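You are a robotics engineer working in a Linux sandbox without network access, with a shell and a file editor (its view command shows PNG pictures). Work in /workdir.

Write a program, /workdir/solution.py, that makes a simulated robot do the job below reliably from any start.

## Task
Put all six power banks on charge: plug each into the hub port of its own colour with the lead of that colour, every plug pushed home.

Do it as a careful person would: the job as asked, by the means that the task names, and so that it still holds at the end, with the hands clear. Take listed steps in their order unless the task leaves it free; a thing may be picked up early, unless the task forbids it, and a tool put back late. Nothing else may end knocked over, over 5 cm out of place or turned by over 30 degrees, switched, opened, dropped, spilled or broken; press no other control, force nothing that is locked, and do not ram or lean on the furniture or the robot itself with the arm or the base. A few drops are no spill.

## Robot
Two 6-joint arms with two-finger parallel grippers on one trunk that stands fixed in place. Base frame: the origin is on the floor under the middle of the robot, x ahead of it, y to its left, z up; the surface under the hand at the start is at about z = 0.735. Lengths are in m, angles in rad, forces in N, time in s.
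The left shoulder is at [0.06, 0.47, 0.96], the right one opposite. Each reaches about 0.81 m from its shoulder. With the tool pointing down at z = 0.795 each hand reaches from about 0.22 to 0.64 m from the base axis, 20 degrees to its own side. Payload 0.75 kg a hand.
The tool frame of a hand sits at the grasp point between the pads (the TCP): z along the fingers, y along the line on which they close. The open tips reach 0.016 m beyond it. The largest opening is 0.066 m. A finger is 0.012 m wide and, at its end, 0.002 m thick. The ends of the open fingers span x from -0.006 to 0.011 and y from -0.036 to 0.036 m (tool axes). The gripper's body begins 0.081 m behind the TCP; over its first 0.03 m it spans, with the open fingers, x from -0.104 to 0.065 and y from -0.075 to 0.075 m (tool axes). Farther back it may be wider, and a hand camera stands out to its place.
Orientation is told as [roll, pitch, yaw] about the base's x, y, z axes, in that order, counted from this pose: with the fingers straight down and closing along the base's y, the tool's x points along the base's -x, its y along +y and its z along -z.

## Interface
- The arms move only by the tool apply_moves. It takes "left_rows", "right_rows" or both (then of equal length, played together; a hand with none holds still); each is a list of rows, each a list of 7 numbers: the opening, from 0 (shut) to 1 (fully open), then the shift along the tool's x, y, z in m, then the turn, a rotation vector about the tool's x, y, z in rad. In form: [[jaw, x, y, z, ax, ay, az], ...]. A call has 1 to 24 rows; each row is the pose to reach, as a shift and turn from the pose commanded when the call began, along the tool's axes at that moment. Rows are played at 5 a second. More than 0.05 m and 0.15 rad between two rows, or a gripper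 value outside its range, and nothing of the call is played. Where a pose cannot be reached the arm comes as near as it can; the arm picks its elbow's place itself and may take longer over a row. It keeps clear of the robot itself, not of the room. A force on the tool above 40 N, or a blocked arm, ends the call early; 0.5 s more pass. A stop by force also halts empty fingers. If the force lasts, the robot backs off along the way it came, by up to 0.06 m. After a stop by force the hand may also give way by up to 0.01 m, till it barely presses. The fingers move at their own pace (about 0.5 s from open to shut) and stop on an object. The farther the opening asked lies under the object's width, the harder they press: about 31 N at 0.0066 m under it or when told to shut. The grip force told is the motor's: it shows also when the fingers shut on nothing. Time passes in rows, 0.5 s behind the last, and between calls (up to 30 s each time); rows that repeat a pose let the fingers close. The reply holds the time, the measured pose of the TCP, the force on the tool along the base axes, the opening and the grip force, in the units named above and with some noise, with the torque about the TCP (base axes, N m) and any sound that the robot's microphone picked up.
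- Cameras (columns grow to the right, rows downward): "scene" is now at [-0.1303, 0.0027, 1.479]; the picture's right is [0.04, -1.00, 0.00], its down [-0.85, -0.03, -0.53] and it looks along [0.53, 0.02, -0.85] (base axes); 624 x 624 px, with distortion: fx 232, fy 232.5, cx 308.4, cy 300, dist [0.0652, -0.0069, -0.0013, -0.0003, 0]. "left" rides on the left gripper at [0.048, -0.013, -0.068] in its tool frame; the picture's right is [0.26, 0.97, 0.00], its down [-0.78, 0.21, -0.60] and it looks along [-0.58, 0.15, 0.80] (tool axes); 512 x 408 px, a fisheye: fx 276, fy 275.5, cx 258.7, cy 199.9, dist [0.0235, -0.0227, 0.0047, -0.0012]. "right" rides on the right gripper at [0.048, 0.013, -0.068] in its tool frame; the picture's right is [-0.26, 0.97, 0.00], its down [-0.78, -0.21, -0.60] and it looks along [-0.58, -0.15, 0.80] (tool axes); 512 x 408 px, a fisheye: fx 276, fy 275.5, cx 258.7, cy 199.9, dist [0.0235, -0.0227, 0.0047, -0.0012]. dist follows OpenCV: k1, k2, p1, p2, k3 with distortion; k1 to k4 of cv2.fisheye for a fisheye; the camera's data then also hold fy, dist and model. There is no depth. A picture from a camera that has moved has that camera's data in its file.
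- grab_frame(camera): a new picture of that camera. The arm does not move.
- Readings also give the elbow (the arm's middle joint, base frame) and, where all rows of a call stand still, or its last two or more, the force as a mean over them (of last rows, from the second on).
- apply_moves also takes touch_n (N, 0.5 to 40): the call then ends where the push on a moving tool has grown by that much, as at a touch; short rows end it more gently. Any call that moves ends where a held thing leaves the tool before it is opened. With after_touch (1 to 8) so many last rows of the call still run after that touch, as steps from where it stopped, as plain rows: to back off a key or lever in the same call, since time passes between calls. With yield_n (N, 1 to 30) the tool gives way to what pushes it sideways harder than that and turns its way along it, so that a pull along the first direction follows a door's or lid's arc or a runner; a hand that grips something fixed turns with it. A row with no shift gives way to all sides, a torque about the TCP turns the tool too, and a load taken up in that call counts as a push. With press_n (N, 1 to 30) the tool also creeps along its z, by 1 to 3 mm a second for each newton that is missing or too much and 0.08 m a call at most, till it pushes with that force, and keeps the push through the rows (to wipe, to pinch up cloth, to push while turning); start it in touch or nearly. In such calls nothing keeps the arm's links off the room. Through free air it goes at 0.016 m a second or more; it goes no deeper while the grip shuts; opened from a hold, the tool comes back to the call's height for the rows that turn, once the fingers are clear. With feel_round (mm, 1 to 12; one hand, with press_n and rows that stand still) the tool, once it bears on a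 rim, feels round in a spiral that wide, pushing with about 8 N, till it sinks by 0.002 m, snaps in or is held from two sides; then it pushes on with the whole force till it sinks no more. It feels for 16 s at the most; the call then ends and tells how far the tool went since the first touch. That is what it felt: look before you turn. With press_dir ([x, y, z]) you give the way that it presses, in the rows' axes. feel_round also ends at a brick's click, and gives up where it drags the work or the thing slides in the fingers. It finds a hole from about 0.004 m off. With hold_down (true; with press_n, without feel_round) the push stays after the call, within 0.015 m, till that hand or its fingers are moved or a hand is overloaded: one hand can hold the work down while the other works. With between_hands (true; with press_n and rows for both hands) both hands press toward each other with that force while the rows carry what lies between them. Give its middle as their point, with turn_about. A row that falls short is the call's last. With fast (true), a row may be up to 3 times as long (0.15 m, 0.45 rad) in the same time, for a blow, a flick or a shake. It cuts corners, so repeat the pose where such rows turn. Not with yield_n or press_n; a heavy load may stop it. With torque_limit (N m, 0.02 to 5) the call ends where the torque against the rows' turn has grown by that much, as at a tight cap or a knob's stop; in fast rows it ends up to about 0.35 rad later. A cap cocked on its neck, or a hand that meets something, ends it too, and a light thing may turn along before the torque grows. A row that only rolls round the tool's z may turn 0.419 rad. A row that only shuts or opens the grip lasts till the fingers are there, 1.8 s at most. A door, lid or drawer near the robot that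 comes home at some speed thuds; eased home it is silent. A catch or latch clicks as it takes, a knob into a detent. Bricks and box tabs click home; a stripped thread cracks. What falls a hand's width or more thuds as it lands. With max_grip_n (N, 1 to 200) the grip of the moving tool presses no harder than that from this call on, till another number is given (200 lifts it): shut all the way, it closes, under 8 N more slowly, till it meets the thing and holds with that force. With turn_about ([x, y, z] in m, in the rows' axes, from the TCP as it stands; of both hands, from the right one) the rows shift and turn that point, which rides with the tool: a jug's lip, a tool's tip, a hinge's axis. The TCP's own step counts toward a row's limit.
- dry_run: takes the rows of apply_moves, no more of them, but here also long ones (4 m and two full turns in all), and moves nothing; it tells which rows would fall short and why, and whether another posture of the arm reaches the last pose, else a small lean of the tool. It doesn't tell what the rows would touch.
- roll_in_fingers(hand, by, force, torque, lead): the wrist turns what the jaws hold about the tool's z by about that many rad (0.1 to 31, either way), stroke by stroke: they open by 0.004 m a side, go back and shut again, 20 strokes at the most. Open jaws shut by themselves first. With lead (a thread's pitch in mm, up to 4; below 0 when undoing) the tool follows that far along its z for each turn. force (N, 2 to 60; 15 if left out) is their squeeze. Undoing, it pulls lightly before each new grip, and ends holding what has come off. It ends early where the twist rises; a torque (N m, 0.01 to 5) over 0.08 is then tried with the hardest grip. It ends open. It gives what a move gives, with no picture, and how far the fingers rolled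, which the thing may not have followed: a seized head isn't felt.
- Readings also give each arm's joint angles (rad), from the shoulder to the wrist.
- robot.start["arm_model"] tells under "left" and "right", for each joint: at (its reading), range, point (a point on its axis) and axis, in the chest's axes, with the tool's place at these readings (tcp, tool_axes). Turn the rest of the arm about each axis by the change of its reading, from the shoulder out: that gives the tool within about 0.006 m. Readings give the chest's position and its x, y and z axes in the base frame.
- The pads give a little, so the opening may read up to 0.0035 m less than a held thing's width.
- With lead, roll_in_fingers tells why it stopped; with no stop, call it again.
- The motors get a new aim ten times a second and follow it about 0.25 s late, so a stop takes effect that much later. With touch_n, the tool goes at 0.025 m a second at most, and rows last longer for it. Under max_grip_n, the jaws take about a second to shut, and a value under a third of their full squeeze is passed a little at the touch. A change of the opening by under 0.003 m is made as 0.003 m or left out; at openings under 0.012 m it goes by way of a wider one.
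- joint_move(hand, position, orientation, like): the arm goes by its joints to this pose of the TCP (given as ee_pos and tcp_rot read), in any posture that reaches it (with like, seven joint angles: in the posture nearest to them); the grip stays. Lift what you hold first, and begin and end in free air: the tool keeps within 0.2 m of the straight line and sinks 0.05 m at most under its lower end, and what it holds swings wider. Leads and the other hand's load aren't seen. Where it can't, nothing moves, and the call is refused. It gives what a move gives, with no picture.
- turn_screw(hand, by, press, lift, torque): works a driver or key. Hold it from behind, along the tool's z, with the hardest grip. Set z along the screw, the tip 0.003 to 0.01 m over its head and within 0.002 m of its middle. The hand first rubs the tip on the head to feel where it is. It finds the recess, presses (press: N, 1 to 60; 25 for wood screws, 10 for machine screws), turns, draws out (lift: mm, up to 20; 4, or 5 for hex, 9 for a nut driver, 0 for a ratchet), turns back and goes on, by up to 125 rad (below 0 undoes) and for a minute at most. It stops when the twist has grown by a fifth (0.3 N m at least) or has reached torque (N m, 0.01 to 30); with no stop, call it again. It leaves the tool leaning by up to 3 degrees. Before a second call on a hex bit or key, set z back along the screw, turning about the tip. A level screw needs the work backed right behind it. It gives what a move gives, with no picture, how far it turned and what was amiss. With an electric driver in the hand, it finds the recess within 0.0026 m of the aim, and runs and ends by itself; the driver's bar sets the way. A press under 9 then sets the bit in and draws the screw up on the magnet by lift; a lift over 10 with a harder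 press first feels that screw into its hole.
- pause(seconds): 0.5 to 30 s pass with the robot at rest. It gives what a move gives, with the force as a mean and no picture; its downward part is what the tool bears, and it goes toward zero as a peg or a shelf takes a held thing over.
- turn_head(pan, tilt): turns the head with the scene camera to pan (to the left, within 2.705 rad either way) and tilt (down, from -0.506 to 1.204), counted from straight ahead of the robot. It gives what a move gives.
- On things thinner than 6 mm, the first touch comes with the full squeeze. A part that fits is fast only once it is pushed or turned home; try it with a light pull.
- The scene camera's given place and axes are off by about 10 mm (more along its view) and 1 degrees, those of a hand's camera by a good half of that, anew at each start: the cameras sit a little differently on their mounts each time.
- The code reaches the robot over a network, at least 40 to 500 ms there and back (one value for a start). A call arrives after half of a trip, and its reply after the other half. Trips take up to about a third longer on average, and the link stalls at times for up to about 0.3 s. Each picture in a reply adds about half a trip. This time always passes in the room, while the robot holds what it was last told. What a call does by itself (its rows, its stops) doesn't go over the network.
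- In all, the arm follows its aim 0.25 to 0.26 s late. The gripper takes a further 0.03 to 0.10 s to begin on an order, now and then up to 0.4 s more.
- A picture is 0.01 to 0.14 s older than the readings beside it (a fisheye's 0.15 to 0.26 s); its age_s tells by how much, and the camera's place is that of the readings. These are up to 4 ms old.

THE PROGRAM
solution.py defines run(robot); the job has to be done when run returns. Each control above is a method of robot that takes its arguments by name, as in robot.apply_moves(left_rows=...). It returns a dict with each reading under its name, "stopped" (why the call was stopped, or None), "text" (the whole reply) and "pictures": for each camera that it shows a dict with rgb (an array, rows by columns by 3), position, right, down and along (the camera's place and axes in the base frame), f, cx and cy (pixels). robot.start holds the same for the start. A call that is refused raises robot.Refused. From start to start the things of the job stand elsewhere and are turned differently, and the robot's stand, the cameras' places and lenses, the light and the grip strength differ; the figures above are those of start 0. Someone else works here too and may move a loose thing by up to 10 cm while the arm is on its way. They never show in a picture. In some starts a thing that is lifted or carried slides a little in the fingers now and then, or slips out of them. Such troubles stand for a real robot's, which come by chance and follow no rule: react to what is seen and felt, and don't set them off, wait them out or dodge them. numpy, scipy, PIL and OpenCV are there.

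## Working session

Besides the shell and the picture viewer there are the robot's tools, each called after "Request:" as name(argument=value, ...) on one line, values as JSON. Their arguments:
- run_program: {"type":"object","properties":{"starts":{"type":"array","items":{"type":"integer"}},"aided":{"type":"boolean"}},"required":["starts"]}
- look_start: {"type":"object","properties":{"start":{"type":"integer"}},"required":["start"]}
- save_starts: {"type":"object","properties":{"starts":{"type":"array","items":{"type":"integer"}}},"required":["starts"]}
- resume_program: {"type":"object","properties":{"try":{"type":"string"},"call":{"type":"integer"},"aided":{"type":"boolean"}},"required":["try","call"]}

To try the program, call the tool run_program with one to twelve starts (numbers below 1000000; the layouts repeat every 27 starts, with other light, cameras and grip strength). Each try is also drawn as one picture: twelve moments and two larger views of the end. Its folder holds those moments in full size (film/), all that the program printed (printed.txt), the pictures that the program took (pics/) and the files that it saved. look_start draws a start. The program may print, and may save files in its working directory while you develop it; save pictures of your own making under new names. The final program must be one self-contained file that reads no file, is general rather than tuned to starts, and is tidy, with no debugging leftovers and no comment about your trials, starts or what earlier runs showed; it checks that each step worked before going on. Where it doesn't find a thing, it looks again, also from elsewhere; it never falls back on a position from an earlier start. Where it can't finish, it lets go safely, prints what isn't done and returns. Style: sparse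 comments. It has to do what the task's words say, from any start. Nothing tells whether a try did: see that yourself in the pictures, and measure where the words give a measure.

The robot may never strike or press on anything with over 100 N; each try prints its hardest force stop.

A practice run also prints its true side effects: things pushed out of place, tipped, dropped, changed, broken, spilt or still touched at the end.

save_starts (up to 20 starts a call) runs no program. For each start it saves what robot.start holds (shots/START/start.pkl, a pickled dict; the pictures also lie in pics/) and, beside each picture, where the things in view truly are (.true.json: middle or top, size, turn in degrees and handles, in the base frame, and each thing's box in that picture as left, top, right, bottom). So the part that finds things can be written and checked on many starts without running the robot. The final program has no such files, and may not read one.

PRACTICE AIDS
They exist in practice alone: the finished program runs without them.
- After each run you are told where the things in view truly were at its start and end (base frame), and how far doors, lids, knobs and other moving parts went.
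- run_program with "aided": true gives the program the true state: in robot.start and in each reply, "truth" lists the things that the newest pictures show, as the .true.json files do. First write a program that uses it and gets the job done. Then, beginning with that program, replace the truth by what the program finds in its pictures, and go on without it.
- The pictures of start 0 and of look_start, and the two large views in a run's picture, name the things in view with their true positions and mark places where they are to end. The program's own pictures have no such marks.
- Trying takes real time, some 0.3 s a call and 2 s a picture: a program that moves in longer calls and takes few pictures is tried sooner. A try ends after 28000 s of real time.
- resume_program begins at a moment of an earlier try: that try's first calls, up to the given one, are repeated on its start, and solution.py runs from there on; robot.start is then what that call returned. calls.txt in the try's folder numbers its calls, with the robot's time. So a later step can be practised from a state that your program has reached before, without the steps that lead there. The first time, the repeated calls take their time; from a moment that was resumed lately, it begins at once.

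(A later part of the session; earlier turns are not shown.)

```bash
cd /workdir; cat src/g_job.py src/h_run.py xlib.py
```

```text
# ---------------------------------------------------------------- the job

KEYS = [(colour, kind) for colour in range(6) for kind in (WIDE, NARROW)]
FORCES = (1.5, 4, 7, 9.5, 12, 14, 16, 18, 20, 22)
BRACE = 13
MOVES = 7
GUARD = 25
THREAD = 0.0003
TIP_OVER = 0.75
SLIPS = [(0, 0, 0), (0.004, 0, 0), (-0.004, 0, 0), (0, 0.003, 0), (0, -0.003, 0), (0, -0.006, 0), (0, 0, 0.2), (0, 0, -0.2), (0, 0, 0.45), (0, 0, -0.45)]
Sighting = namedtuple("Sighting", "pose rank crowd")


def plug_outline(pic, X, kind, pad=0.0, grow=0):
    half = BODY[kind] / 2 + pad
    return pic.outline(put(X, corners((-BODY[kind][0] - BOOT[0] - pad, -half[1], -half[2]), (BLADE[kind][0] + pad, half[1], half[2]))), grow)


def crowding(pic, key, X, back):
    """How much of the room that the fingers need is taken by cords or plugs."""
    colour, kind = key
    x, half = -back * BODY[kind][0], girth(X, kind) / 2
    beside = lattice((x - 0.009, half + 0.001, -0.002), (x + 0.009, half + 0.011, -0.002), 0.001)
    uv = pic.pixels(put(righted(X), np.r_[beside, beside * (1, -1, 1)]))
    shown = pic.sees(uv) & ~pic.lookup(plug_outline(pic, X, kind, grow=2), uv)
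    return float((pic.lookup(pic.maps, uv).max(0)[shown] > 0.5).sum() / max(shown.sum(), 100))


def level_hold(hold, kind):
    """The pads centre a plug and set it square; only its place between them and its pitch are free."""
    back = pose(-0.7 * BODY[kind][0] * EX)
    T = hold @ back
    ahead = T[:3, 0] * (1, 0, 1) / norm(T[[0, 2], 0])
    side = np.sign(T[1, 1]) * EY
    return pose(T[:3, 3] * (1, 0, 1), np.c_[ahead, side, np.cross(ahead, side)]) @ inv(back)


class Job:
    def __init__(self, robot):
        self.robot, self.arms = robot, [Arm(robot, "left"), Arm(robot, "right")]
        self.arms[0].other, self.arms[1].other = self.arms[::-1]
        self.station, self.edge, self.bank_shift = None, 0.28, np.zeros(6)
        self.gripped, self.grip_width = None, 0.0
        self.seen, self.fresh, self.guess, self.hint, self.lines, self.last = {}, set(), {}, {}, {}, None
        self.offered, self.home, self.unsure = set(), set(), True
        self.tries, self.snags, self.fails, self.pushes, self.tugs, self.tips, self.moves, self.misses = (Counter() for _ in range(8))

    def room(self, but=None):
        return Room(self.station, (self.home | self.offered) - {but}, self.edge)

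    # ------------------------------------------------------------ getting about

    def rest_pose(self, arm):
        return upright((0.36, 0.5 * arm.side, 1.05))

    def travel(self, arm, goal, width, but=None):
        for other in self.arms:
            if other is not arm and norm(gap(other.tool, self.rest_pose(other))[:3]) > 0.05:
                self.go(other, self.rest_pose(other), FULL)
        self.go(arm, goal, width, but)

    def go(self, arm, goal, width, but=None):
        if arm.adrift:
            self.rise(arm)
        way = free_way(arm, goal, max(width, arm.width), self.room(but))
        if way is None:
            raise Snag("found no way for the hand")
        if arm.tool[2, 3] < TABLE + 0.11 and len(way) > 1:
            arm.move(way.pop(0), rest=0)
        arm.move(*way, jaw=width, step=0.04)

    def recover(self):
        """Lets go of what is held, low over the table if it can, and brings the hands clear."""
        for arm in self.arms:
            for step in (self.let_go, self.rise):
                try:
                    step(arm)
                except (Snag, self.robot.Refused):
                    pass

    def let_go(self, arm):
        if arm.jaw > 0:
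            return
        try:
            over = put(inv(self.station), put(arm.tool, TIP * EZ))
            if arm.width > THREAD and (over[0] < -0.035 or abs(over[1]) > 0.22):
                arm.move(moved(arm.tool, min(0, 0.012 - over[2]) * EZ), step=0.01, touch_n=20)
        finally:
            arm.open_to(arm.width + 0.01)

    def rise(self, arm):
        if arm.tool[2, 3] < TABLE + 0.14:
            arm.move(arm.tool @ pose(-0.03 * EZ))
            arm.move(eased(arm, arm.tool, 0.15))
        if arm.adrift:
            arm.swing(self.rest_pose(arm))

    # ------------------------------------------------------------ setting up

    def calibrate(self, arm):
        """Finds where the hand's camera sits, from pictures of the fingers."""
        for x, y, tilt in ((0.40, 0.40, 0), (0.40, 0.52, 0.2), (0.46, 0.46, 0.6)):
            arm.move(upright((x, y * arm.side, 0.96), 0, tilt))
            shots = []
            for width in (0.036, FULL):
                arm.open_to(width)
                shots.append((arm.look(), arm.width))
            fit = fit_mount(shots, inv(arm.read) @ shots[-1][0].told)
            log('mount', arm.hand, show(inv(fit.pose)), '%.2f' % fit.share)  #D
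            if fit.share > 0.8:
                arm.mount = inv(fit.pose)
                return arm.move(self.rest_pose(arm))
        raise Snag("could not find the fingers in their camera's picture")

    def fit_station(self, pic, S, pivot, sigma, rough):
        start = station_search(pic, S, pivot, sigma)[0] if rough else None
        views = [(pic, pic.cam, lambda M: station_edges(M, self.bank_shift, self.home))]
        return Fit(views, S, pivot, sigma, (8, 5, 3, 2, 1.5), start=start, groups=15, grow=0.4, slack=[(1 + k, EY, 0.0008) for k in range(6)])

    def sight_station(self, pic, rough):
        """The best fit of the station in a picture, from a pose that may be some centimetres off."""
        pivot, sigma, hidden, fits = pose(pic.cam[:3, 3]), np.r_[0.025, 0.025, 0.015, 0.06, 0.06, 0.07], pic.hidden, []
        for S in [rough] + [station_search(pic, rough, pivot, t * sigma, self.home)[0] for t in (1, 0.4)]:
            pic.hidden = hidden.copy()
            self.hide_plugs(pic, S, self.room().plugs, 0.003)
            fits += [self.fit_station(pic, S, pivot, 0.5 * sigma, searched) for searched in (False, True)]
        return max(fits, key=lambda fit: fit.merit)

    def find_station(self):
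        """Finds the hub, and squares each arm's readings with it."""
        for arm in self.arms:
            if self.station is not None:
                self.go(arm, self.rest_pose(arm), FULL)
        scene = Picture(self.robot.grab_frame(camera="scene")["pictures"]["scene"])
        score, rough = station_from_afar(scene)
        if score < 0.4:
            raise Snag("did not find the hub")
        self.station, views = rough, []
        for arm in self.arms:
            for x, y, z in ((-0.03, 0.15, 0.13), (-0.06, 0.17, 0.16), (-0.08, 0.12, 0.13)):
                self.travel(arm, eased(arm, upright(put(rough, (x, y * arm.side, z)), heading(rough), 0.5), 0), FULL)
                fit = self.sight_station(shot(arm, 'station'), rough)
                log('station', arm.hand, '%.2f %d' % (fit.share, fit.count), show(fit.pose), fit.slack * 1e3)  #D
                if fit.share > 0.75 - 0.01 * len(self.home) and fit.count > 70 - 2 * len(self.home):
                    break
            else:
                raise Snag("could not make out the hub's ports")
            self.bank_shift += fit.slack
            views.append((arm.read, inv(fit.pose) @ arm.tool))
        read, local = (np.array([view[k][:2, 3] for view in views]) for k in (0, 1))
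        yaw = wrap(np.arctan2(*(read[0] - read[1])[::-1]) - np.arctan2(*(local[0] - local[1])[::-1]))
        self.station = flat(*(read.mean(0) - rot(yaw * EZ)[:2, :2] @ local.mean(0)), TABLE, yaw)
        for arm, (read, local) in zip(self.arms, views):
            T = self.station @ local
            arm.skew, arm.shift = T[:3, :3] @ read[:3, :3].T, T[:3, 3] - read[:3, 3]
        self.unsure = False
        log('S', show(self.station), [(a.shift * 1e3, rotvec(a.skew) / DEG) for a in self.arms])  #D

    def find_edge(self):
        """The table's front edge is the last sharp rise in brightness on the way to the hub."""
        edges = []
        for y in self.station[1, 3] + np.array([0.08, -0.16]):
            pic, xs = self.view((0.25, y), 0.17, 'edge'), np.arange(0.16, self.station[0, 3] - 0.06, 0.002)
            light, seen = pic.from_above(pic.rgb[..., 2], xs, y + np.linspace(-0.05, 0.05, 41), TABLE)
            rises = np.where(seen[4:] & seen[:-4], (light[4:] + 8) / (light[:-4] + 8), np.nan)
            sharp = (rises > 1.25).sum(1) > np.maximum(0.5 * np.isfinite(rises).sum(1), 8)
            edges.append(xs[1:-3][sharp].max(initial=PLATFORM[1][0] + 0.01))
        self.edge = max(edges)
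        log('EDGE', np.array(edges) * 1e3)  #D

    # ------------------------------------------------------------ finding plugs

    def hide_plugs(self, pic, S, keys, pad):
        for key in keys:
            pic.hidden |= plug_outline(pic, S @ port(key), key[1], pad)

    def hide_hub(self, pic):
        for box in HUB:
            pic.hidden |= pic.outline(put(self.station, corners(np.maximum(box[0], (-1, -1, 0.004)), box[1])))
        self.hide_plugs(pic, self.station, self.room().plugs, 0.004)

    def anchor(self, pic):
        """Corrects a picture's camera pose by the hub, where enough of the hub is in view."""
        hidden = pic.hidden.copy()
        self.hide_plugs(pic, self.station, self.room().plugs, 0.002)
        if pic.sees(pic.pixels(put(self.station, PORT_EDGES[:, :3]))).sum() > 40:
            fit = self.fit_station(pic, self.station, pose(pic.cam[:3, 3]), np.repeat((0.007, 0.03), 3), True)
            if fit.share > 0.7 and fit.count > 50:
                near = min(KEYS, key=lambda key: norm((self.station @ port(key) - pic.cam)[:2, 3]))
                self.follow_hub(fit.pose, near, (0.012, 0.022), (0, 0.9))
                pic.cam = self.station @ inv(fit.pose) @ pic.cam
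                SHOTS[-1]['cam'] = pic.cam  #D
        pic.hidden = hidden

    def view(self, spot, height, tag):
        """A picture of a place on the table, from above."""
        options = [(arm, upright((spot[0] - height * np.tan(tilt) + shift, spot[1], TABLE + height), 0, tilt))
                   for tilt, shift in ((0, 0), (-0.25, 0.02), (0.25, -0.01), (0.5, -0.02)) for arm in self.arms]
        costs = [max(arm.strain([T])[0], 0.6) + 0.01 * k + 0.05 * (arm.tool[2, 3] > 1) + (clearance([T], FULL, self.room())[0] < 0.015)
                 for k, (arm, T) in enumerate(options)]
        arm, T = options[np.argmin(costs)]
        self.travel(arm, eased(arm, T, 0), FULL)
        pic = shot(arm, tag)
        self.anchor(pic)
        return pic

    def glance(self, spot, height, colours):
        """Looks at a place and notes the loose plugs of these colours."""
        pic = self.view(spot, height, 'glance')
        self.hide_hub(pic)
        for colour in colours:
            kinds = [kind for kind in (WIDE, NARROW) if (colour, kind) not in self.room().plugs]
            for at in thick_spots(pic, colour, np.add(spot[:2], (0.04, 0)), 0.2) if kinds else ():
                (score, X), kind = max(((plug_guess(pic, colour, kind, at), kind) for kind in kinds), key=lambda guess: guess[0][0])
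                key, rank = (colour, kind), score - norm(X[:3, 3] - pic.cam[:3, 3])
                log('   saw', name(key), '%.2f' % score, X[:2, 3] * 1e3, '%.0f' % (heading(X) / DEG))  #D
                self.hint[colour] = max(self.hint.get(colour, (-1,)), (rank, *at))
                if score > 0.55 and (key not in self.fresh or rank > self.seen[key].rank or rank > 0.55 and norm(X[:2, 3] - self.guess[key]) > 0.035):
                    self.seen[key] = Sighting(X, rank, min(crowding(pic, key, X, back) for back in (0.45, 0.7)))
                    self.guess[key] = X[:2, 3]
                    self.fresh.add(key)
        return pic

    def viewpoints(self):
        y, near = self.station[1, 3], max(self.edge + 0.08, 0.31)
        side = [(near, 0.2), (near, 0.42), (near + 0.14, 0.45), (near + 0.28, 0.46), (near + 0.28, 0.3), (near + 0.14, 0.28)]
        return [np.array([x, y + sign * dy]) for sign in (1, -1) for x, dy in side] + [np.array([near, y])]

    def clear_view(self, key):
        return key in self.fresh and self.seen[key].rank > 0.5

    def survey(self):
        for spot in self.viewpoints():
            colours = {key[0] for key in KEYS if key not in self.home and not self.clear_view(key)}
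            own = {colour for colour in colours if (colour < 3) == (spot[1] > self.station[1, 3])}
            if own:
                self.glance(spot, 0.17, own)

    def locate(self, keys):
        """Looks for a lead's loose plugs where the first of them should be, and then all over the table."""
        key = keys[0]
        self.fresh -= set(keys)
        self.hint.pop(key[0], None)
        guess = self.guess.get(key, put(self.station, (0, 0.3 if key[0] < 3 else -0.3, 0))[:2])
        spots = sorted(self.viewpoints(), key=lambda spot: norm(spot - guess))
        if len(keys) == 1:
            spots = [spot for spot in spots if norm(spot - (self.station @ port(mate(key)))[:2, 3]) < CORD + 0.05]
        spots, done = [guess - (0.025, 0)] + spots, []
        while spots and not self.clear_view(key) and (len(done) < 4 or not self.fresh & set(keys)):
            rank, *at = self.hint.get(key[0], (0, 0, 0))
            closer = [at + np.array(shift) for shift in ((-0.015, 0), (-0.04, 0.035), (-0.04, -0.035)) if rank > 0.15]
            closer = [spot for spot in closer if all(norm(spot - other) > 0.025 for other in done)]
            done.append(closer[0] if closer else spots.pop(0))
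            self.glance(done[-1], 0.14 if closer or len(done) == 1 else 0.17, {key[0]})
        for key in set(keys) - self.fresh:
            self.seen.pop(key, None)

    # ------------------------------------------------------------ choosing the next step

    def loose(self, colour):
        """A lead's plugs that aren't home, the left one first, so that the other stays on the side that is still free."""
        def cost(key):
            if key not in self.seen:
                return 1
            here, there = (put(inv(self.station) @ self.seen.get(k, self.seen[key]).pose, -0.02 * EX) for k in (key, mate(key)))
            return 0.25 * (here[1] < there[1]) + 0.1 * self.fails[key]
        return sorted((key for key in KEYS if key[0] == colour and key not in self.home), key=cost)

    def queue(self):
        """The unfinished leads from left to right; one that gives much trouble waits till the others are done."""
        return sorted((colour for colour in range(6) if self.loose(colour) and self.tries[colour] < 30),
                      key=lambda colour: self.snags[colour] // 6 + self.tries[colour] // 15)

    def unplugged(self):
        """The leads that lie on the table with both ends."""
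        return [colour for colour in range(6) if all(key[0] != colour for key in self.room().plugs)]

    def footprint(self, colour):
        """Points on the table where a lead lies."""
        keys, plugs = [(colour, WIDE), (colour, NARROW)], self.room().plugs
        if plugs >= set(keys):
            return put(self.station, lattice((-0.13, PORT_Y[colour] - 0.06, 0), (0, PORT_Y[colour] + 0.01, 0), 0.015))
< truncated lines 285-603 >
...m, key, hold)
        pic.hidden |= plug_outline(pic, arm.tool @ hold, key[1], grow=1)
        S, P = self.fit_port(pic, key, S, rough)
        log('  %-5s' % tag, self.holdinfo, self.portinfo, 'hold', hold[:3, 3] * 1e3, '%.1f' % (np.arctan2(hold[2, 0], -hold[0, 0]) / DEG), 'tip', show(inv(P) @ arm.tool @ hold @ pose(BLADE[key[1]][0] * EX)))  #D
        return hold, S, P

    def stroke(self, arm, aim, axis):
        """Backs off and comes up to a commanded pose in one even move, so that the joints' friction repeats."""
        back = moved(aim, -STAND_OFF * axis)
        arm.play(steps(arm.aim, back, 0.01, 0.05) + [back] + steps(back, aim, 0.004, 1) + [aim])

    def line_up(self, arm, key, hold, S, P, offset):
        """Brings the tip of the blade into the mouth of the port."""
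        tip = pose(BLADE[key[1]][0] * EX)
        wanted = lambda depth: P @ pose(np.r_[depth, offset]) @ inv(hold @ tip)
        arm.move(wanted(-0.006), step=0.004)
        for k in range(9):
            hold, S, P = self.sight(arm, key, hold, S, 'al%d' % k)
            miss = untwist(inv(P @ pose(np.r_[0, offset])) @ arm.tool @ hold @ tip)
            if abs(miss[1:3]).max() < 0.0007 + 0.0001 * k and miss[0] > -0.0015 and norm(miss[3:]) < 0.05:
                return hold, S, P
            change = gap(arm.tool, wanted(0.0005 if k else -0.0005)) * (0.7 if k else 1)
            self.stroke(arm, pose(arm.aim[:3, 3] + change[:3], rot(change[3:]) @ arm.aim[:3, :3]), P[:3, 0])
        raise Snag(f"could not line up the {name(key)}")

    def push(self, arm, key, P, depth):
        """Pushes straight in, harder while nothing gives; tells whether the plug snapped home."""
        axis, start, lag, snaps = P[:3, 0], arm.read, arm.lag, arm.snaps
        stage, gone = 0, 0.0
        while stage < len(FORCES) and arm.snaps == snaps and depth + gone < BLADE[key[1]][0] + 0.006:
            if FORCES[stage] > 10 and depth + gone < 0.002:
                break
            arm.lean(moved(start, (gone + 0.0005) * axis), FORCES[stage] * axis, lag)
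            shift = put(arm.read, 0.013 * EZ) - put(start, 0.013 * EZ)
            log('   push %.1f' % FORCES[stage], shift @ P[:3, :3] * 1e3, 'F', arm.force @ P[:3, :3], *txt(arm))  #D
            stage += shift @ axis - gone < 0.0012
            gone = shift @ axis
        arm.lean(moved(start, gone * axis), -axis, lag)
        self.pushes[key] += stage == len(FORCES)
        return arm.snaps > snaps

    def press_home(self, arm, key, hold, S, P):
        """Pushes till the plug snaps in, three times at most; tells whether the blade may be in the port."""
        tip, snaps = pose(BLADE[key[1]][0] * EX), arm.snaps
        depth = (inv(P) @ arm.tool @ hold @ tip)[0, 3]
        try:
            for _ in range(3):
                if self.push(arm, key, P, depth):
                    break
                hold, S, P = self.sight(arm, key, hold, S, 'end', True)
                miss = untwist(inv(P) @ arm.tool @ hold @ tip)
                if miss[0] < 0.0011 or abs(miss[1:3]).max() > 0.003:
                    return False
                if norm(miss[3:]) > 0.06:
                    self.straighten(arm, key, hold, P)
                depth = max(miss[0], 0.002)
        except Snag as trouble:
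            print(trouble)
            self.pushes[key] += arm.adrift
        self.pushes[key] += 2 * (arm.snaps > snaps)
        return True

    def straighten(self, arm, key, hold, P):
        """Sets a plug that stands in its port square with it."""
        out = (inv(P) @ arm.tool @ hold)[0, 3]
        arm.move(P @ pose(out * EX) @ inv(hold), step=0.004)

    @contextmanager
    def braced(self, worker, key):
        """Holds the hub down with the other hand where a push toward one of its ends would slide it round."""
        arm = self.arms[worker is self.arms[0]]
        spot = plan_brace(arm, key, self.station) if abs(port(key)[1, 3]) > 0.05 else None
        if spot is None:
            yield
            return
        self.go(arm, moved(spot, 0.04 * EZ), 0.04)
        pic = shot(arm, 'brace')
        self.anchor(pic)
        spot = moved(spot, gap(spot, arm.tool @ arm.mount @ inv(pic.cam) @ spot)[:3])
        arm.move(moved(spot, 0.015 * EZ), moved(spot, 0.004 * EZ), jaw=0, step=0.008)
        lag = arm.lag
        try:
            arm.lean(arm.as_read(spot), -BRACE * EZ, lag)
            log('  brace', arm.hand, show(inv(self.station) @ spot @ pose(TIP * EZ)), gap(spot, arm.tool)[:3] * 1e3, arm.force)  #D
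            yield
        finally:
            arm.lean(arm.read, np.zeros(3), lag)
            arm.move(moved(arm.tool, 0.04 * EZ), step=0.015)

    def dock(self, arm, key, hold):
        """Puts a held plug into its port and lets go; if it won't enter, it is laid down in front of the hub."""
        S = self.station
        self.pushes[key] = 0
        try:
            hold, S, P = self.sight(arm, key, hold, S, 'entry', True)
            self.offered.add(key)
            arm.move(stand_off(key, S) @ inv(hold), step=0.012)
            with self.braced(arm, key):
                hold, S, P = self.sight(arm, key, hold, S, 'down', True)
                for offset in ((0, 0), (0, 0), (0, 0.0012), (0, -0.0012)):
                    hold, S, P = self.line_up(arm, key, hold, S, P, np.array(offset))
                    if self.press_home(arm, key, hold, S, P):
                        return self.release(arm)
                    arm.move(stand_off(key, S) @ inv(hold), step=0.004)
            raise Snag(f"the {name(key)} did not go in")
        except Snag:
            if arm.jaw == 0 and arm.width > 0.005:
                X = S @ flat(-0.06, port(key)[1, 3], BODY[key[1]][2] / 2, 0)
                arm.move(stand_off(key, S) @ inv(hold), moved(X, port(key)[2, 3] * EZ) @ inv(hold), step=0.008)
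                self.lay_down(arm, key, hold, X)
            raise

    def redock(self, key, X):
        """Takes a plug that stands part of the way in its port, and pushes it home."""
        log('AGAIN', name(key))  #D
        plan = self.port_plan(key)
        X = self.confirmed(key, self.fit_seated(self.approach(key, plan, X), key)[0])
        arm, hold = plan.arm, self.pick(key, plan, X)
        try:
            with self.braced(arm, key):
                hold, S, P = self.sight(arm, key, hold, self.station, 'again', True)
                self.straighten(arm, key, hold, P)
                self.press_home(arm, key, *self.sight(arm, key, hold, S, 'again'))
        finally:
            self.release(arm)
        self.inspect(key, arm)

    def port_plan(self, key):
        options = [(dock_effort(arm, key, usual_hold(key[1], tilt), self.room(key)) + (tilt - 0.45) ** 2, arm, tilt) for arm in self.arms for tilt in TILTS]
        cost, arm, tilt = min(options, key=lambda option: option[0])
        return Plan(cost, arm, tilt, False, None, True)

    def inspect(self, key, arm=None):
        """Looks at a port and notes whether its plug is home; tells the plug's pose if it is only part of the way in."""
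        plan, X, pushed = self.port_plan(key), None, self.pushes[key] >= 2
        for view in ([None] if arm else []) + [(0.075 - 0.03 * key[1], 0), (0.04, 0.012), (0.04, -0.012), (0.02, 0)]:
            if view:
                arm, at = plan.arm, self.station @ port(key) @ pose(view[1] * EY)
                self.travel(arm, moved(grip_pose(at, key[1], plan.tilt), view[0] * EZ), 0.04, key)
            else:
                arm.open_to(0.04)
            fit, off = self.fit_seated(shot(arm, 'seat'), key)
            if fit.share > 0.55 and fit.count > 12:
                if pushed and off[0, 3] > -0.002 and norm(rotvec(off)) < 0.09:
                    self.home.add(key)
                    self.offered.discard(key)
                    return None
                X, pushed = fit.pose, pushed and X is None
                if not pushed:
                    break
        self.home.discard(key)
        (self.offered.discard if X is None else self.offered.add)(key)
        self.guess[key] = put(self.station, (-0.05, port(key)[1, 3], 0))[:2]
        self.pushes[key] = min(self.pushes[key], 1)
        return X

    # ------------------------------------------------------------ the whole

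    def bring(self, key, plan, again=False):
        """Takes a plug from the table to its port, or to a place on the way."""
        log('PLAN', name(key), 'cost %.2f' % plan.cost, plan.arm.hand, plan.tilt, plan.turned, 'dock' if plan.docks else show(inv(self.station) @ plan.goal), 'from', show(inv(self.station) @ self.seen[key].pose))  #D
        self.last = key
        self.fails[key] += not again
        before = self.seen[key].pose
        pic = self.approach(key, plan, before)
        self.hide_plugs(pic, self.station, self.room().plugs, 0.004)
        X = self.confirmed(key, refind_plug(pic, key, before))
        if on_side(X) != on_side(before):
            self.seen[key] = self.seen[key]._replace(pose=X)
            plan = None if again else self.plan(key)
            if plan is None:
                raise Snag(f"found no grip on the {name(key)} as it lies")
            return self.bring(key, plan, True)
        back = min((0.7, 0.55, 0.4, 0.82), key=lambda back: crowding(pic, key, X, back) + 0.03 * abs(back - 0.7))
        hold = self.pick(key, plan, X, back)
        self.tips[key] += on_side(X)
        self.carry(key, plan, hold)
        self.fails[key] = 0
        if plan.docks:
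            self.dock(plan.arm, key, hold)
            self.inspect(key, plan.arm)
        else:
            self.lay_down(plan.arm, key, hold, plan.goal)

    def begin(self, colour):
        """Clears a loose lead's lane, brings the lead to its berth, or from there plugs in its first end; tells whether it found a way."""
        view = self.study(colour, lambda: self.berthed(colour))
        for other in self.in_lane(colour):
            log('NOTE', COLOURS[other], 'is in the lane of', COLOURS[colour])  #D
            if self.shift(other, *self.study(other)):
                return True
        key = self.loose(colour)[0]
        direct = self.neat(colour) and self.fails[key] < 2 and plan_direct(self.arms, key, self.seen[key].pose, self.room())
        if direct and self.berthed(colour):
            self.bring(key, direct)
            return True
        log('   lies', *[show(inv(self.station) @ self.seen[k].pose) + ' %.2f' % self.seen[k].crowd for k in self.loose(colour) if k in self.fresh])  #D
        return self.shift(colour, *view, direct)

    def step(self, colour):
        """Brings a lead a step nearer to being plugged in."""
        if self.unsure:
            self.find_station()
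        for key in ((colour, WIDE), (colour, NARROW)):
            doubt = self.fails[mate(key)] if key in self.home else key in self.pushes and key not in self.seen
            X = self.inspect(key) if doubt or key in self.offered else None
            if X is not None:
                self.last = key
                return self.redock(key, X)
        if colour in self.unplugged() and self.moves[colour] < MOVES and self.begin(colour):
            return
        if self.loose(colour):
            self.locate(self.loose(colour))
            keys = self.loose(colour)
            for key in keys:
                plan = self.plan(key) if key in self.fresh and self.fails[key] % 3 < 2 else None
                if plan:
                    return self.bring(key, plan)
            self.last = keys[self.tries[colour] % len(keys)]
            self.fails[self.last] += 1
            self.tug(self.last)

    def attempt(self, action, *args):
        try:
            action(*args)
            return True
        except (Snag, self.robot.Refused) as trouble:
            print(f"{trouble}; trying again")
            self.recover()
            return False

    def set_up(self):
        for arm in self.arms:
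            arm.move(self.rest_pose(arm))
        for arm in self.arms:
            if arm.mount is None:
                self.calibrate(arm)
        self.find_station()
        self.find_edge()
        self.survey()

    def work(self):
        if not any(self.attempt(self.set_up) for _ in range(3)):
            return
        while self.queue():
            while self.queue():
                colour = self.queue()[0]
                self.tries[colour] += 1
                done = self.attempt(self.step, colour)
                self.snags[colour] = 0 if done else self.snags[colour] + 1
                if done: log('HOME' if self.last in self.home else 'STEP', name(self.last), CALLS[0])  #D
                if sum(self.tries.values()) > len(self.home) + LIMIT[0]: return  #D
            for key in sorted(self.home):
                any(self.attempt(self.inspect, key) for _ in range(2))
            log('CHECKED', len(self.home), CALLS[0])  #D

    def finish(self):
        self.recover()
        for arm in self.arms:
            self.attempt(self.go, arm, self.rest_pose(arm), FULL)


def run(robot):
    job = Job(robot)
    job.work()
    job.finish()
    missing = [name(key) for key in KEYS if key not in job.home]
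    print("Not plugged in: " + ", ".join(missing) if missing else "All six power banks are on charge.")


import pickle, traceback
np.set_printoptions(suppress=True,linewidth=250,precision=1)
PLAYS=[]; CALLS=[0]; SHOTS=[]; LIMIT=[24]; SCENE=False; JOB=[None]
def log(*a): print(*a)
class Rec:
    def __init__(s,r): s.r=r; s.start=r.start; s.Refused=r.Refused
    def __getattr__(s,name):
        f=getattr(s.r,name)
        def g(**kw):
            CALLS[0]+=1; return f(**kw)
        return g
def show(T): return '%s %s'%(T[:3,3]*1e3,rotvec(T)/DEG)
def shot(a,tag,margin=2):
    p=a.look(margin); j=JOB[0]
    SHOTS.append(dict(tag=tag,n=CALLS[0],hand=a.hand,cam=p.cam,tool=a.tool,read=a.read,mount=a.mount,width=a.width,lens=(p.f,p.c,p.k),S=j.station,home=set(j.home),offered=set(j.offered),told=p.told))
    print('[%d]'%CALLS[0],end='')
    return p
def txt(a): return [l for l in a.reply['text'].split('\n') if not l.startswith(('left_','right_','chest','head','time','left j','right j'))]
_play=Arm.play
def play(self,aims,jaw=None,**how):
    try: _play(self,aims,jaw,**how)
    finally:
        r=self.reply; h=self.hand
        PLAYS.append(dict(n=CALLS[0],hand=h,aim=self.aim,read=self.read,q=self.q,lag=self.lag,force=self.force,ft=r[h+'_ft_force'],torque=r[h+'_torque'],J=self.forward(self.q)[1],raw=r[h+'_joint angles'],text=txt(self),last=aims[-3:],keys=[k for k in r if 'mean' in k]))
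Arm.play=play
def run(robot):
    job=JOB[0]=Job(Rec(robot))
    try: job.work(); job.finish()
    except Exception: traceback.print_exc(file=__import__('sys').stdout)
    finally:
        pickle.dump(SHOTS,open('shots.pkl','wb')); pickle.dump(PLAYS,open('plays.pkl','wb'))
        print(' '*2300); print('RESULT',len(job.home),'home; tries',sum(job.tries.values()),'missing',' '.join(COLOURS[k[0]][0]+'WN'[k[1]] for k in KEYS if k not in job.home))
```

```bash
cd /workdir; sed -n 283,606p src/g_job.py
```

```text
        if plugs >= set(keys):
            return put(self.station, lattice((-0.13, PORT_Y[colour] - 0.06, 0), (0, PORT_Y[colour] + 0.01, 0), 0.015))
        poses = [self.station @ port(key) if key in plugs else self.seen[key].pose for key in keys if key in plugs or key in self.seen]
        length = 0.04 if colour in self.lines else HAIRPIN
        return np.vstack([put(X, np.outer(np.arange(0.01, -length, -0.01), EX)) for X in poses] + [self.lines.get(colour, np.zeros((0, 3)))])

    def taken(self, colour):
        return np.vstack([np.full((1, 3), 9.0)] + [self.footprint(other) for other in range(6) if other != colour])

    def movable(self):
        return [colour for colour in self.unplugged() if self.moves[colour] < MOVES - 3]

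    def in_lane(self, colour):
        """The other loose leads that lie where this one is to go."""
        gaps = {other: box_gap(put(inv(self.station), self.footprint(other)) * (1, 1, 0), *lane(colour)) for other in self.movable()}
        return [other for other in gaps if other != colour and (gaps[other] < 0.002).any()]

    def neat(self, colour):
        """Whether both plugs of a lead lie flat, side by side and free, and not to the left of their berth."""
        keys = self.loose(colour)
        if not self.fresh >= set(keys):
            return False
        left, right = (inv(self.station) @ self.seen[key].pose for key in keys)
        flat_out = all(abs(heading(X)) < 1.45 and not on_side(X) for X in (left, right)) and (inv(right) @ left)[1, 3] > 0.02
        return flat_out and left[1, 3] < berth(colour)[1] + 0.06 and all(self.seen[key].crowd < 0.08 for key in keys)

    def berthed(self, colour):
        return self.neat(colour) and norm((inv(self.station) @ self.seen[self.loose(colour)[0]].pose)[:2, 3] - berth(colour)) < 0.07

    def plan(self, key):
        """A plug on its side is tipped over as it is put down, each time the other way round if both ways are open."""
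        X, room = self.seen[key].pose, self.room()
        relay = lambda roll: plan_relay(self.arms, key, X, room, np.vstack([self.taken(key[0]), self.footprint(key[0])[-8:]]), roll)
        if on_side(X):
            roll = TIP_OVER * (-1) ** self.tips[key]
            return relay(roll) or relay(-roll)
        direct = plan_direct(self.arms, key, X, room)
        if direct and direct.cost < 1.2:
            return direct
        other = relay(0)
        return other if other and (not direct or other.cost + 0.3 < direct.cost) else direct

    # ------------------------------------------------------------ taking and carrying

    def approach(self, key, plan, X):
        """Brings the open hand near a plug and takes a picture."""
        grip, width = grip_pose(X, key[1], plan.tilt, plan.turned), girth(X, key[1]) + SPARE
        width = 0.04 if clearance([moved(grip, 0.012 * EZ)], 0.04, self.room(key))[0] > 0.008 else width
        self.travel(plan.arm, moved(grip, 0.018 * EZ) @ pose(-0.032 * EZ), width, key)
        return shot(plan.arm, 'mid')

    def confirmed(self, key, fit):
        log(' mid %.2f %d' % (fit.share, fit.count), show(fit.pose))  #D
        if fit.share < 0.55 or fit.count < 20:
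            raise Snag(f"the {name(key)} is not where it was")
        return fit.pose

    def pick(self, key, plan, X, back=0.7):
        """Takes a plug that the hand is near, and tells its pose in the tool's axes."""
        arm, kind, width, edgewise = plan.arm, key[1], girth(X, key[1]), on_side(X)
        above = lambda height: moved(grip_pose(X, kind, plan.tilt, plan.turned, back), height * EZ)
        arm.move(above(0.024), above(0.012))
        pic = shot(arm, 'near')
        fit = fit_plug(pic, key, X, (0.003, 0.003, 0.003, 0.04, 0.05, 0.04), [X, nudged(pic, key, X)])
        log(' near %.2f %d' % (fit.share, fit.count), show(fit.pose), back)  #D
        if fit.share < 0.5 or on_side(fit.pose) != edgewise:
            raise Snag(f"lost sight of the {name(key)}")
        X = fit.pose
        arm.settle(above(0.01), 0.0015, 0.008, jaw=width + SPARE)
        arm.settle(above(0), 0.001, 0.007, step=0.005)
        log(' down', gap(above(0), arm.tool)[:3] * 1e3, arm.force)  #D
        pic = shot(arm, 'open')
        fit = fit_plug(pic, key, X, (0.0012, 0.001, 0.001, 0.02, 0.02, 0.02))
        if fit.share < 0.55:
            fit = fit_plug(pic, key, nudged(pic, key, X), (0.002, 0.001, 0.0015, 0.02, 0.02, 0.04))
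        hold = inv(arm.tool) @ righted(fit.pose if fit.share > 0.55 else X)
        arm.open_to(0)
        log(' open %.2f %d' % (fit.share, fit.count), show(hold), 'width', arm.width, arm.grip)  #D
        if not -0.003 < arm.width - width < -0.0002:
            raise Snag(f"missed the {name(key)}")
        self.gripped, self.grip_width = level_hold(hold, kind), arm.width
        return self.gripped

    def check_grip(self, arm, key):
        if arm.width < self.grip_width - 0.0025:
            self.guess[key] = arm.tool[:2, 3]
            raise Snag(f"the {name(key)} slipped out of the fingers")

    def carry(self, key, plan, hold):
        arm, loose = plan.arm, mate(key) not in self.home
        start = arm.tool @ hold
        way = carry_way(arm, key, hold, start, plan.goal, self.room())
        if way is None:
            raise Snag(f"found no way for the {name(key)}")
        try:
            arm.move(*way[:-1], step=0.015, touch_n=GUARD)
        finally:
            self.guess[key] = arm.tool[:2, 3]
            self.lines.pop(key[0], None)
            if loose:
                self.guess[mate(key)] = towed(self.guess.get(mate(key), start[:2, 3]), [T @ hold for T in way[:-1]], key[1])
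        self.check_grip(arm, key)
        log(' carried', arm.force, arm.width)  #D

    def lay_down(self, arm, key, hold, X):
        arm.settle(moved(X @ inv(hold), 0.003 * EZ), 0.002, step=0.012)
        self.offered.discard(key)
        self.release(arm)
        self.guess[key] = X[:2, 3]

    def release(self, arm):
        arm.open_to(arm.width + 0.011)
        arm.move(arm.tool @ pose(-0.035 * EZ), step=0.012)

    def take_cord(self, arm, colour, stretch, grip):
        """Grips a stretch of cord; tells by how much it lay off its expected place."""
        self.travel(arm, moved(grip, 0.03 * EZ), 0.03)
        pic, grid = shot(arm, 'hover'), np.array([(a, b, 0) for a, b in product(np.linspace(-0.025, 0.025, 51), repeat=2)])
        shown = pic.lookup(cv2.GaussianBlur(cv2.dilate(pic.maps[colour], np.ones((3, 3))), (0, 0), 2), pic.pixels(stretch + grid[:, None])).mean(1)
        k = (shown - 5 * np.linalg.norm(grid, axis=1)).argmax()
        if shown[k] < 0.4:
            raise Snag(f"the {COLOURS[colour]} cord is not where it was")
        # A leaning hand keeps the cord by its lower finger; the upper one would pass over it.
        grip = moved(grip, grid[k] + grip[:3, 1] * (1, 1, 0) * np.clip(0.016 * grip[2, 1], -0.004, 0.004))
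        arm.settle(moved(grip, 0.02 * EZ), 0.002, 0.01, jaw=CORD_JAW)
        arm.move(moved(grip, (0.007 + abs(grip[2, 1]) * CORD_JAW / 2) * EZ), step=0.005)
        for depth, width in ((0.012, 0.016), (0.003, 0.008), (0.003, 0)):
            arm.sink(depth)
            arm.open_to(width)
        log('  tug shift %.0f,%.0f %.2f width %.1f' % (*grid[k, :2] * 1e3, shown[k], arm.width * 1e3), gap(grip, arm.tool)[:3] * 1e3, arm.force)  #D
        arm.move(moved(arm.tool, 0.006 * EZ))
        if not THREAD < arm.width < 0.0045:
            raise Snag(f"missed the {COLOURS[colour]} cord")
        return grid[k]

    def study(self, colour, enough=lambda: False):
        """Looks at a loose lead as a whole; gives the picture and the line of its cord."""
        keys, best = [(colour, WIDE), (colour, NARROW)], (None, ())
        for shift in ((-0.02, 0), (-0.05, 0.04), (-0.05, -0.04)):
            if not self.seen.keys() & keys:
                self.locate(keys)
            if not self.seen.keys() & keys:
                raise Snag(f"did not find the {COLOURS[colour]} lead")
            spot = self.footprint(colour).mean(0)[:2] + shift
            self.fresh -= set(keys)
            self.lines.pop(colour, None)
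            pic = self.glance(spot, 0.17, self.unplugged())
            plugs = [(self.seen[key].pose, key[1]) for key in keys if key in self.fresh]
            if not plugs:
                self.locate(keys)
                continue
            line, whole = lead_line(pic, colour, plugs, self.edge)
            log('  line', COLOURS[colour], len(line), whole)  #D
            SHOTS[-1]['line'] = line  #D
            if whole:
                self.lines[colour] = line
            if whole or enough():
                return pic, line
            best = max(best, (pic, line), key=lambda view: len(view[1]))
        return best

    def shift(self, colour, pic, line, direct=None, waiting=()):
        """Moves a loose lead toward its berth, or first a lead that lies on it; tells whether it found a way.

        direct: a plan for plugging it in from where it lies, for the case that it can't be laid any nearer.
        """
        if len(line) < middle(line) + 5:
            return False
        top = lying_on(pic, colour, line, [other for other in self.movable() if other not in (colour, *waiting)])
        if top is not None: log('NOTE', COLOURS[top], 'lies on', COLOURS[colour])  #D
        if top is not None and self.shift(top, *self.study(top), None, (colour, *waiting)):
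            return True
        before = self.queue()[:self.queue().index(colour)] if colour in self.queue() else self.queue()
        taken = np.vstack([self.taken(colour)] + [put(self.station, lattice(*lane(other), 0.015)) for other in before])
        crowd = cord_crowding([pic], line) + np.random.default_rng(sum(self.tries.values())).random(len(line)) * min(0.1 * self.misses[colour], 0.3)
        ferries = top is None and self.misses[colour] % 3 < 2
        plan = ferries and plan_ferry(self.arms, line, crowd, *places(self.arms, colour, self.room(), taken), self.room())
        key, off = self.loose(colour)[0], lambda X: norm((inv(self.station) @ X)[:2, 3] - berth(colour))
        if direct and off(self.seen[key].pose) < (off(plan[3]) + 0.06 if plan else 0.2):
            self.bring(key, direct)
            return True
        pull = plan or self.plan_pull(colour, line[middle(line)])
        if pull:
            self.moves[colour] += 1
            self.misses[colour] += 1
            self.ferry(colour, line, *plan) if plan else self.bring(*pull)
            self.misses[colour] = 0
        return bool(pull)

    def plan_pull(self, colour, bend):
        """The plug by which to pull a lead a little way, and the plan for it."""
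        poses = {key: self.seen[key].pose for key in self.loose(colour) if key in self.fresh}
        plans = [(key, plan_draw(self.arms, key, X, poses.get(mate(key), X), bend, self.room(), self.taken(colour))) for key, X in poses.items()]
        plans = [(key, plan) for key, plan in plans if plan and not on_side(poses[key]) and self.seen[key].crowd < 0.15]
        for key, plan in plans: log('NOTE draw', name(key), '%.2f %.2f' % (plan.cost, self.seen[key].crowd), (plan.goal - poses[key])[:2, 3] * 1e3, 'bend', bend * 1e3)  #D
        return min(plans, key=lambda pull: pull[1].cost + 10 * self.seen[pull[0]].crowd + self.fails[pull[0]], default=None)

    def ferry(self, colour, line, arm, i, way, spot):
        log('FERRY', COLOURS[colour], arm.hand, i, (inv(self.station) @ spot)[:2, 3] * 1e3, '%.0f' % (heading(inv(self.station) @ spot) / DEG))  #D
        self.take_cord(arm, colour, line[i - 8:i + 9], way[0])
        self.lines.pop(colour, None)
        arm.move(moved(arm.tool, 0.1 * EZ), step=0.015, touch_n=GUARD)
        arm.move(*way[1:3], step=0.02, rest=3)
        arm.move(*way[3:], step=0.01)
        slipped = arm.width < THREAD
        self.release(arm)
        self.last = (colour, WIDE)  #D
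        for key, y in (((colour, WIDE), 0.028), ((colour, NARROW), -0.028)):
            self.seen[key], self.guess[key], self.fails[key] = Sighting(spot @ pose(y * EY), 0, 0), put(spot, y * EY)[:2], 0
            self.fresh.discard(key)
        if slipped:
            raise Snag(f"the {COLOURS[colour]} lead slipped out of the fingers")

    def find_cord(self, key):
        """Pictures of a lead, its cord's line from this plug's end on, and how many points at the start are only guessed."""
        colour, kind = key
        from_mate = mate(key) in self.home and (key not in self.fresh or self.tugs[key] % 2)
        if from_mate:
            X = self.station @ port(mate(key))
            starts, ways = [boot_end(X, 1 - kind)], [-X[:3, 0]]
            front = put(self.station, (-0.06, port(mate(key))[1, 3], 0))[:2]
            spot = front + np.clip((self.guess.get(key, front) - front) / 2, -0.05, 0.05)
        elif key in self.fresh:
            X = self.seen[key].pose
            starts, ways, spot = [boot_end(X, kind)], [-X[:3, 0]], put(X, -0.08 * EX)[:2]
        elif colour in self.hint:
            spot = np.array(self.hint[colour][1:])
            ways = [rot(a * EZ)[0] for a in np.arange(24) * 15 * DEG]
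            starts = [np.r_[spot, CORD_Z] + 0.015 * way for way in ways]
        else:
            raise Snag(f"did not find the {name(key)}")
        spot = spot + np.random.default_rng(self.tugs[key]).uniform(-0.01, 0.01, 2) * min(self.tugs[key] - 1, 3)
        pics = [self.view(spot + shift, 0.17, 'cord') for shift in ((-0.02, 0.055), (0.02, 0), (-0.02, -0.055), (-0.06, 0))]
        line = follow_cord(pics, colour, starts, ways, CORD if from_mate else 0.7 * CORD, self.edge)
        log('  cord', 'from mate' * from_mate, len(line), put(inv(self.station), line[::5]).round(3).tolist())  #D
        if len(line) < (32 if from_mate and self.tugs[key] < 4 else 8):
            raise Snag(f"could not follow the {COLOURS[colour]} cord")
        if not from_mate:
            return pics, line, 0
        guessed = round(CORD / LINK) + 1 - len(line)
        return pics, np.r_[line, line[-1] + np.outer(np.arange(1, guessed + 1), (line[-1] - line[-4]) * (1, 1, 0) / 3)][::-1], guessed

    def tug(self, key):
        """Draws a plug that can't be gripped out into the open, by its cord."""
        self.tugs[key] += 1
        pics, line, guessed = self.find_cord(key)
        crowd = cord_crowding(pics, line) + np.random.default_rng(self.tugs[key]).random(len(line)) * min(0.3 * (self.tugs[key] - 1), 1)
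        crowd[:guessed + 1] = np.inf
        plan = plan_tug(self.arms, key, line, self.room(), self.taken(key[0]), crowd)
        if plan is None:
            raise Snag(f"found no grip on the {COLOURS[key[0]]} cord")
        arm, i, way = plan
        log('TUG', name(key), arm.hand, i, show(inv(self.station) @ way[0]), 'by', (way[-1] - way[0])[:3, 3] * 1e3)  #D
        shift = self.take_cord(arm, key[0], line[max(i - 3, 0):i + 4], way[0])
        way = [moved(T, shift) for T in way]
        arm.move(*way[1:], step=0.006, touch_n=GUARD)
        shot(arm, 'tugged')  #D
        self.release(arm)
        self.guess[key] = line[0, :2] + (way[-1] - way[0])[:2, 3]
        self.fails[key] = 0

    # ------------------------------------------------------------ plugging in

    def fit_hold(self, pic, arm, key, hold):
        """The plug's pose between the pads; where it doesn't fit well, a wider search shows whether it has slid."""
        X, last, hidden = arm.tool @ self.gripped, arm.tool @ hold, pic.hidden
        pic.hidden = finger_shadow(pic, arm.mount, arm.width, 0, (np.sign(arm.mount[1, 3]),))
        fit = kept = fit_plug(pic, key, X, (0.0012, 0.0003, 0.0012, 0.01, 0.05, 0.01), [last])
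        if kept.share < 0.72:
            pivot = last @ pose(-0.7 * BODY[key[1]][0] * EX)
            starts = [pivot @ twist((x, 0, z, 0, pitch, 0)) @ inv(pivot) @ last for x, z, pitch in SLIPS]
            slid = fit_plug(pic, key, X, (0.004, 0.0003, 0.003, 0.01, 0.2, 0.01), starts)
            if slid.merit > kept.merit + 6:
                fit, self.gripped = slid, level_hold(inv(arm.tool) @ slid.pose, key[1])
        pic.hidden = hidden
        self.holdinfo = 'p %d %.2f%s' % (fit.count, fit.share, ' SLID(%.2f)' % kept.share * (fit is not kept))  #D
        return inv(arm.tool) @ fit.pose if fit.share > 0.45 else hold

    def fit_port(self, pic, key, S, rough):
        """The station's pose and the port's."""
        self.hide_plugs(pic, S, self.room(key).plugs, 0.002)
        sigma, fits = np.repeat((0.008, 0.015) if rough else (0.003, 0.006), 3), []
        for spread, searched in ((1, False), (1, True), (2.5, True)):
            fits.append(self.fit_station(pic, S, S @ port(key), spread * sigma, searched))
            fit = max(fits, key=lambda fit: fit.merit)
            if fit.share > 0.7 and (searched or not rough):
                break
        self.portinfo = 's %d %.2f' % (fit.count, fit.share)  #D
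        if fit.share < 0.5 or fit.count < np.interp(fit.share, (0.6, 0.9), (24, 14 if rough else 8)):
            self.unsure = True
            log(self.portinfo)  #D
            raise Snag("could not make out the port")
        return fit.pose, fit.pose @ port(key) @ pose((self.bank_shift + fit.slack)[key[0]] * (key[1] == NARROW) * EY)

    def fit_seated(self, pic, key):
        """The fit of a plug in its port, and its pose in the port's axes."""
        hidden = pic.hidden.copy()
        self.hide_plugs(pic, self.station, [key], 0.003)
        S, P = self.fit_port(pic, key, self.station, True)
        self.follow_hub(S, key)
        others = cv2.erode((np.delete(pic.maps, [key[0], WHITE], 0).max(0) > 0.5).astype(np.uint8), np.ones((3, 3)))
        pic.hidden = hidden | (cv2.dilate(others, np.ones((7, 7))) > 0)
        fit = fit_plug(pic, key, P, (0.005, 0.0005, 0.0005, 0.02, 0.04, 0.03), [P @ pose(-t * EX) for t in (0, 0.003, 0.006)], True)
        if fit.share < 0.75:
            starts = [P @ twist((-0.004, 0, 0, 0, pitch, yaw)) for pitch in (-0.25, -0.1, 0.1) for yaw in (-0.24, -0.12, 0, 0.12, 0.24)]
            askew = fit_plug(pic, key, P, (0.005, 0.001, 0.001, 0.05, 0.12, 0.15), starts, True)
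            fit = askew if askew.merit > fit.merit + 8 else fit
        log('  seat', self.portinfo, 'p %d %.2f' % (fit.count, fit.share), show(inv(P) @ fit.pose))  #D
        return fit, inv(P) @ fit.pose

    def follow_hub(self, S, key, offs=(0.005, 0.015), shares=(0.25, 0.85)):
        """Shifts the station's pose toward a new sight of it; small differences are mostly the arm's own error."""
        old, new = self.station @ port(key), S @ port(key)
        T = between(old, new, np.interp(norm(gap(old, new)[:2]), offs, shares))
        self.station = flat(*T[:2, 3], TABLE + port(key)[2, 3], heading(T)) @ inv(port(key))

    def sight(self, arm, key, hold, S, tag, rough=False):
        """The plug's pose in the hand, the station's pose and the port's, all from one picture."""
        self.check_grip(arm, key)
        pic = shot(arm, tag, 1)
        hold = self.fit_hold(pic, arm, key, hold)
        pic.hidden |= plug_outline(pic, arm.tool @ hold, key[1], grow=1)
        S, P = self.fit_port(pic, key, S, rough)
        log('  %-5s' % tag, self.holdinfo, self.portinfo, 'hold', hold[:3, 3] * 1e3, '%.1f' % (np.arctan2(hold[2, 0], -hold[0, 0]) / DEG), 'tip', show(inv(P) @ arm.tool @ hold @ pose(BLADE[key[1]][0] * EX)))  #D
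```

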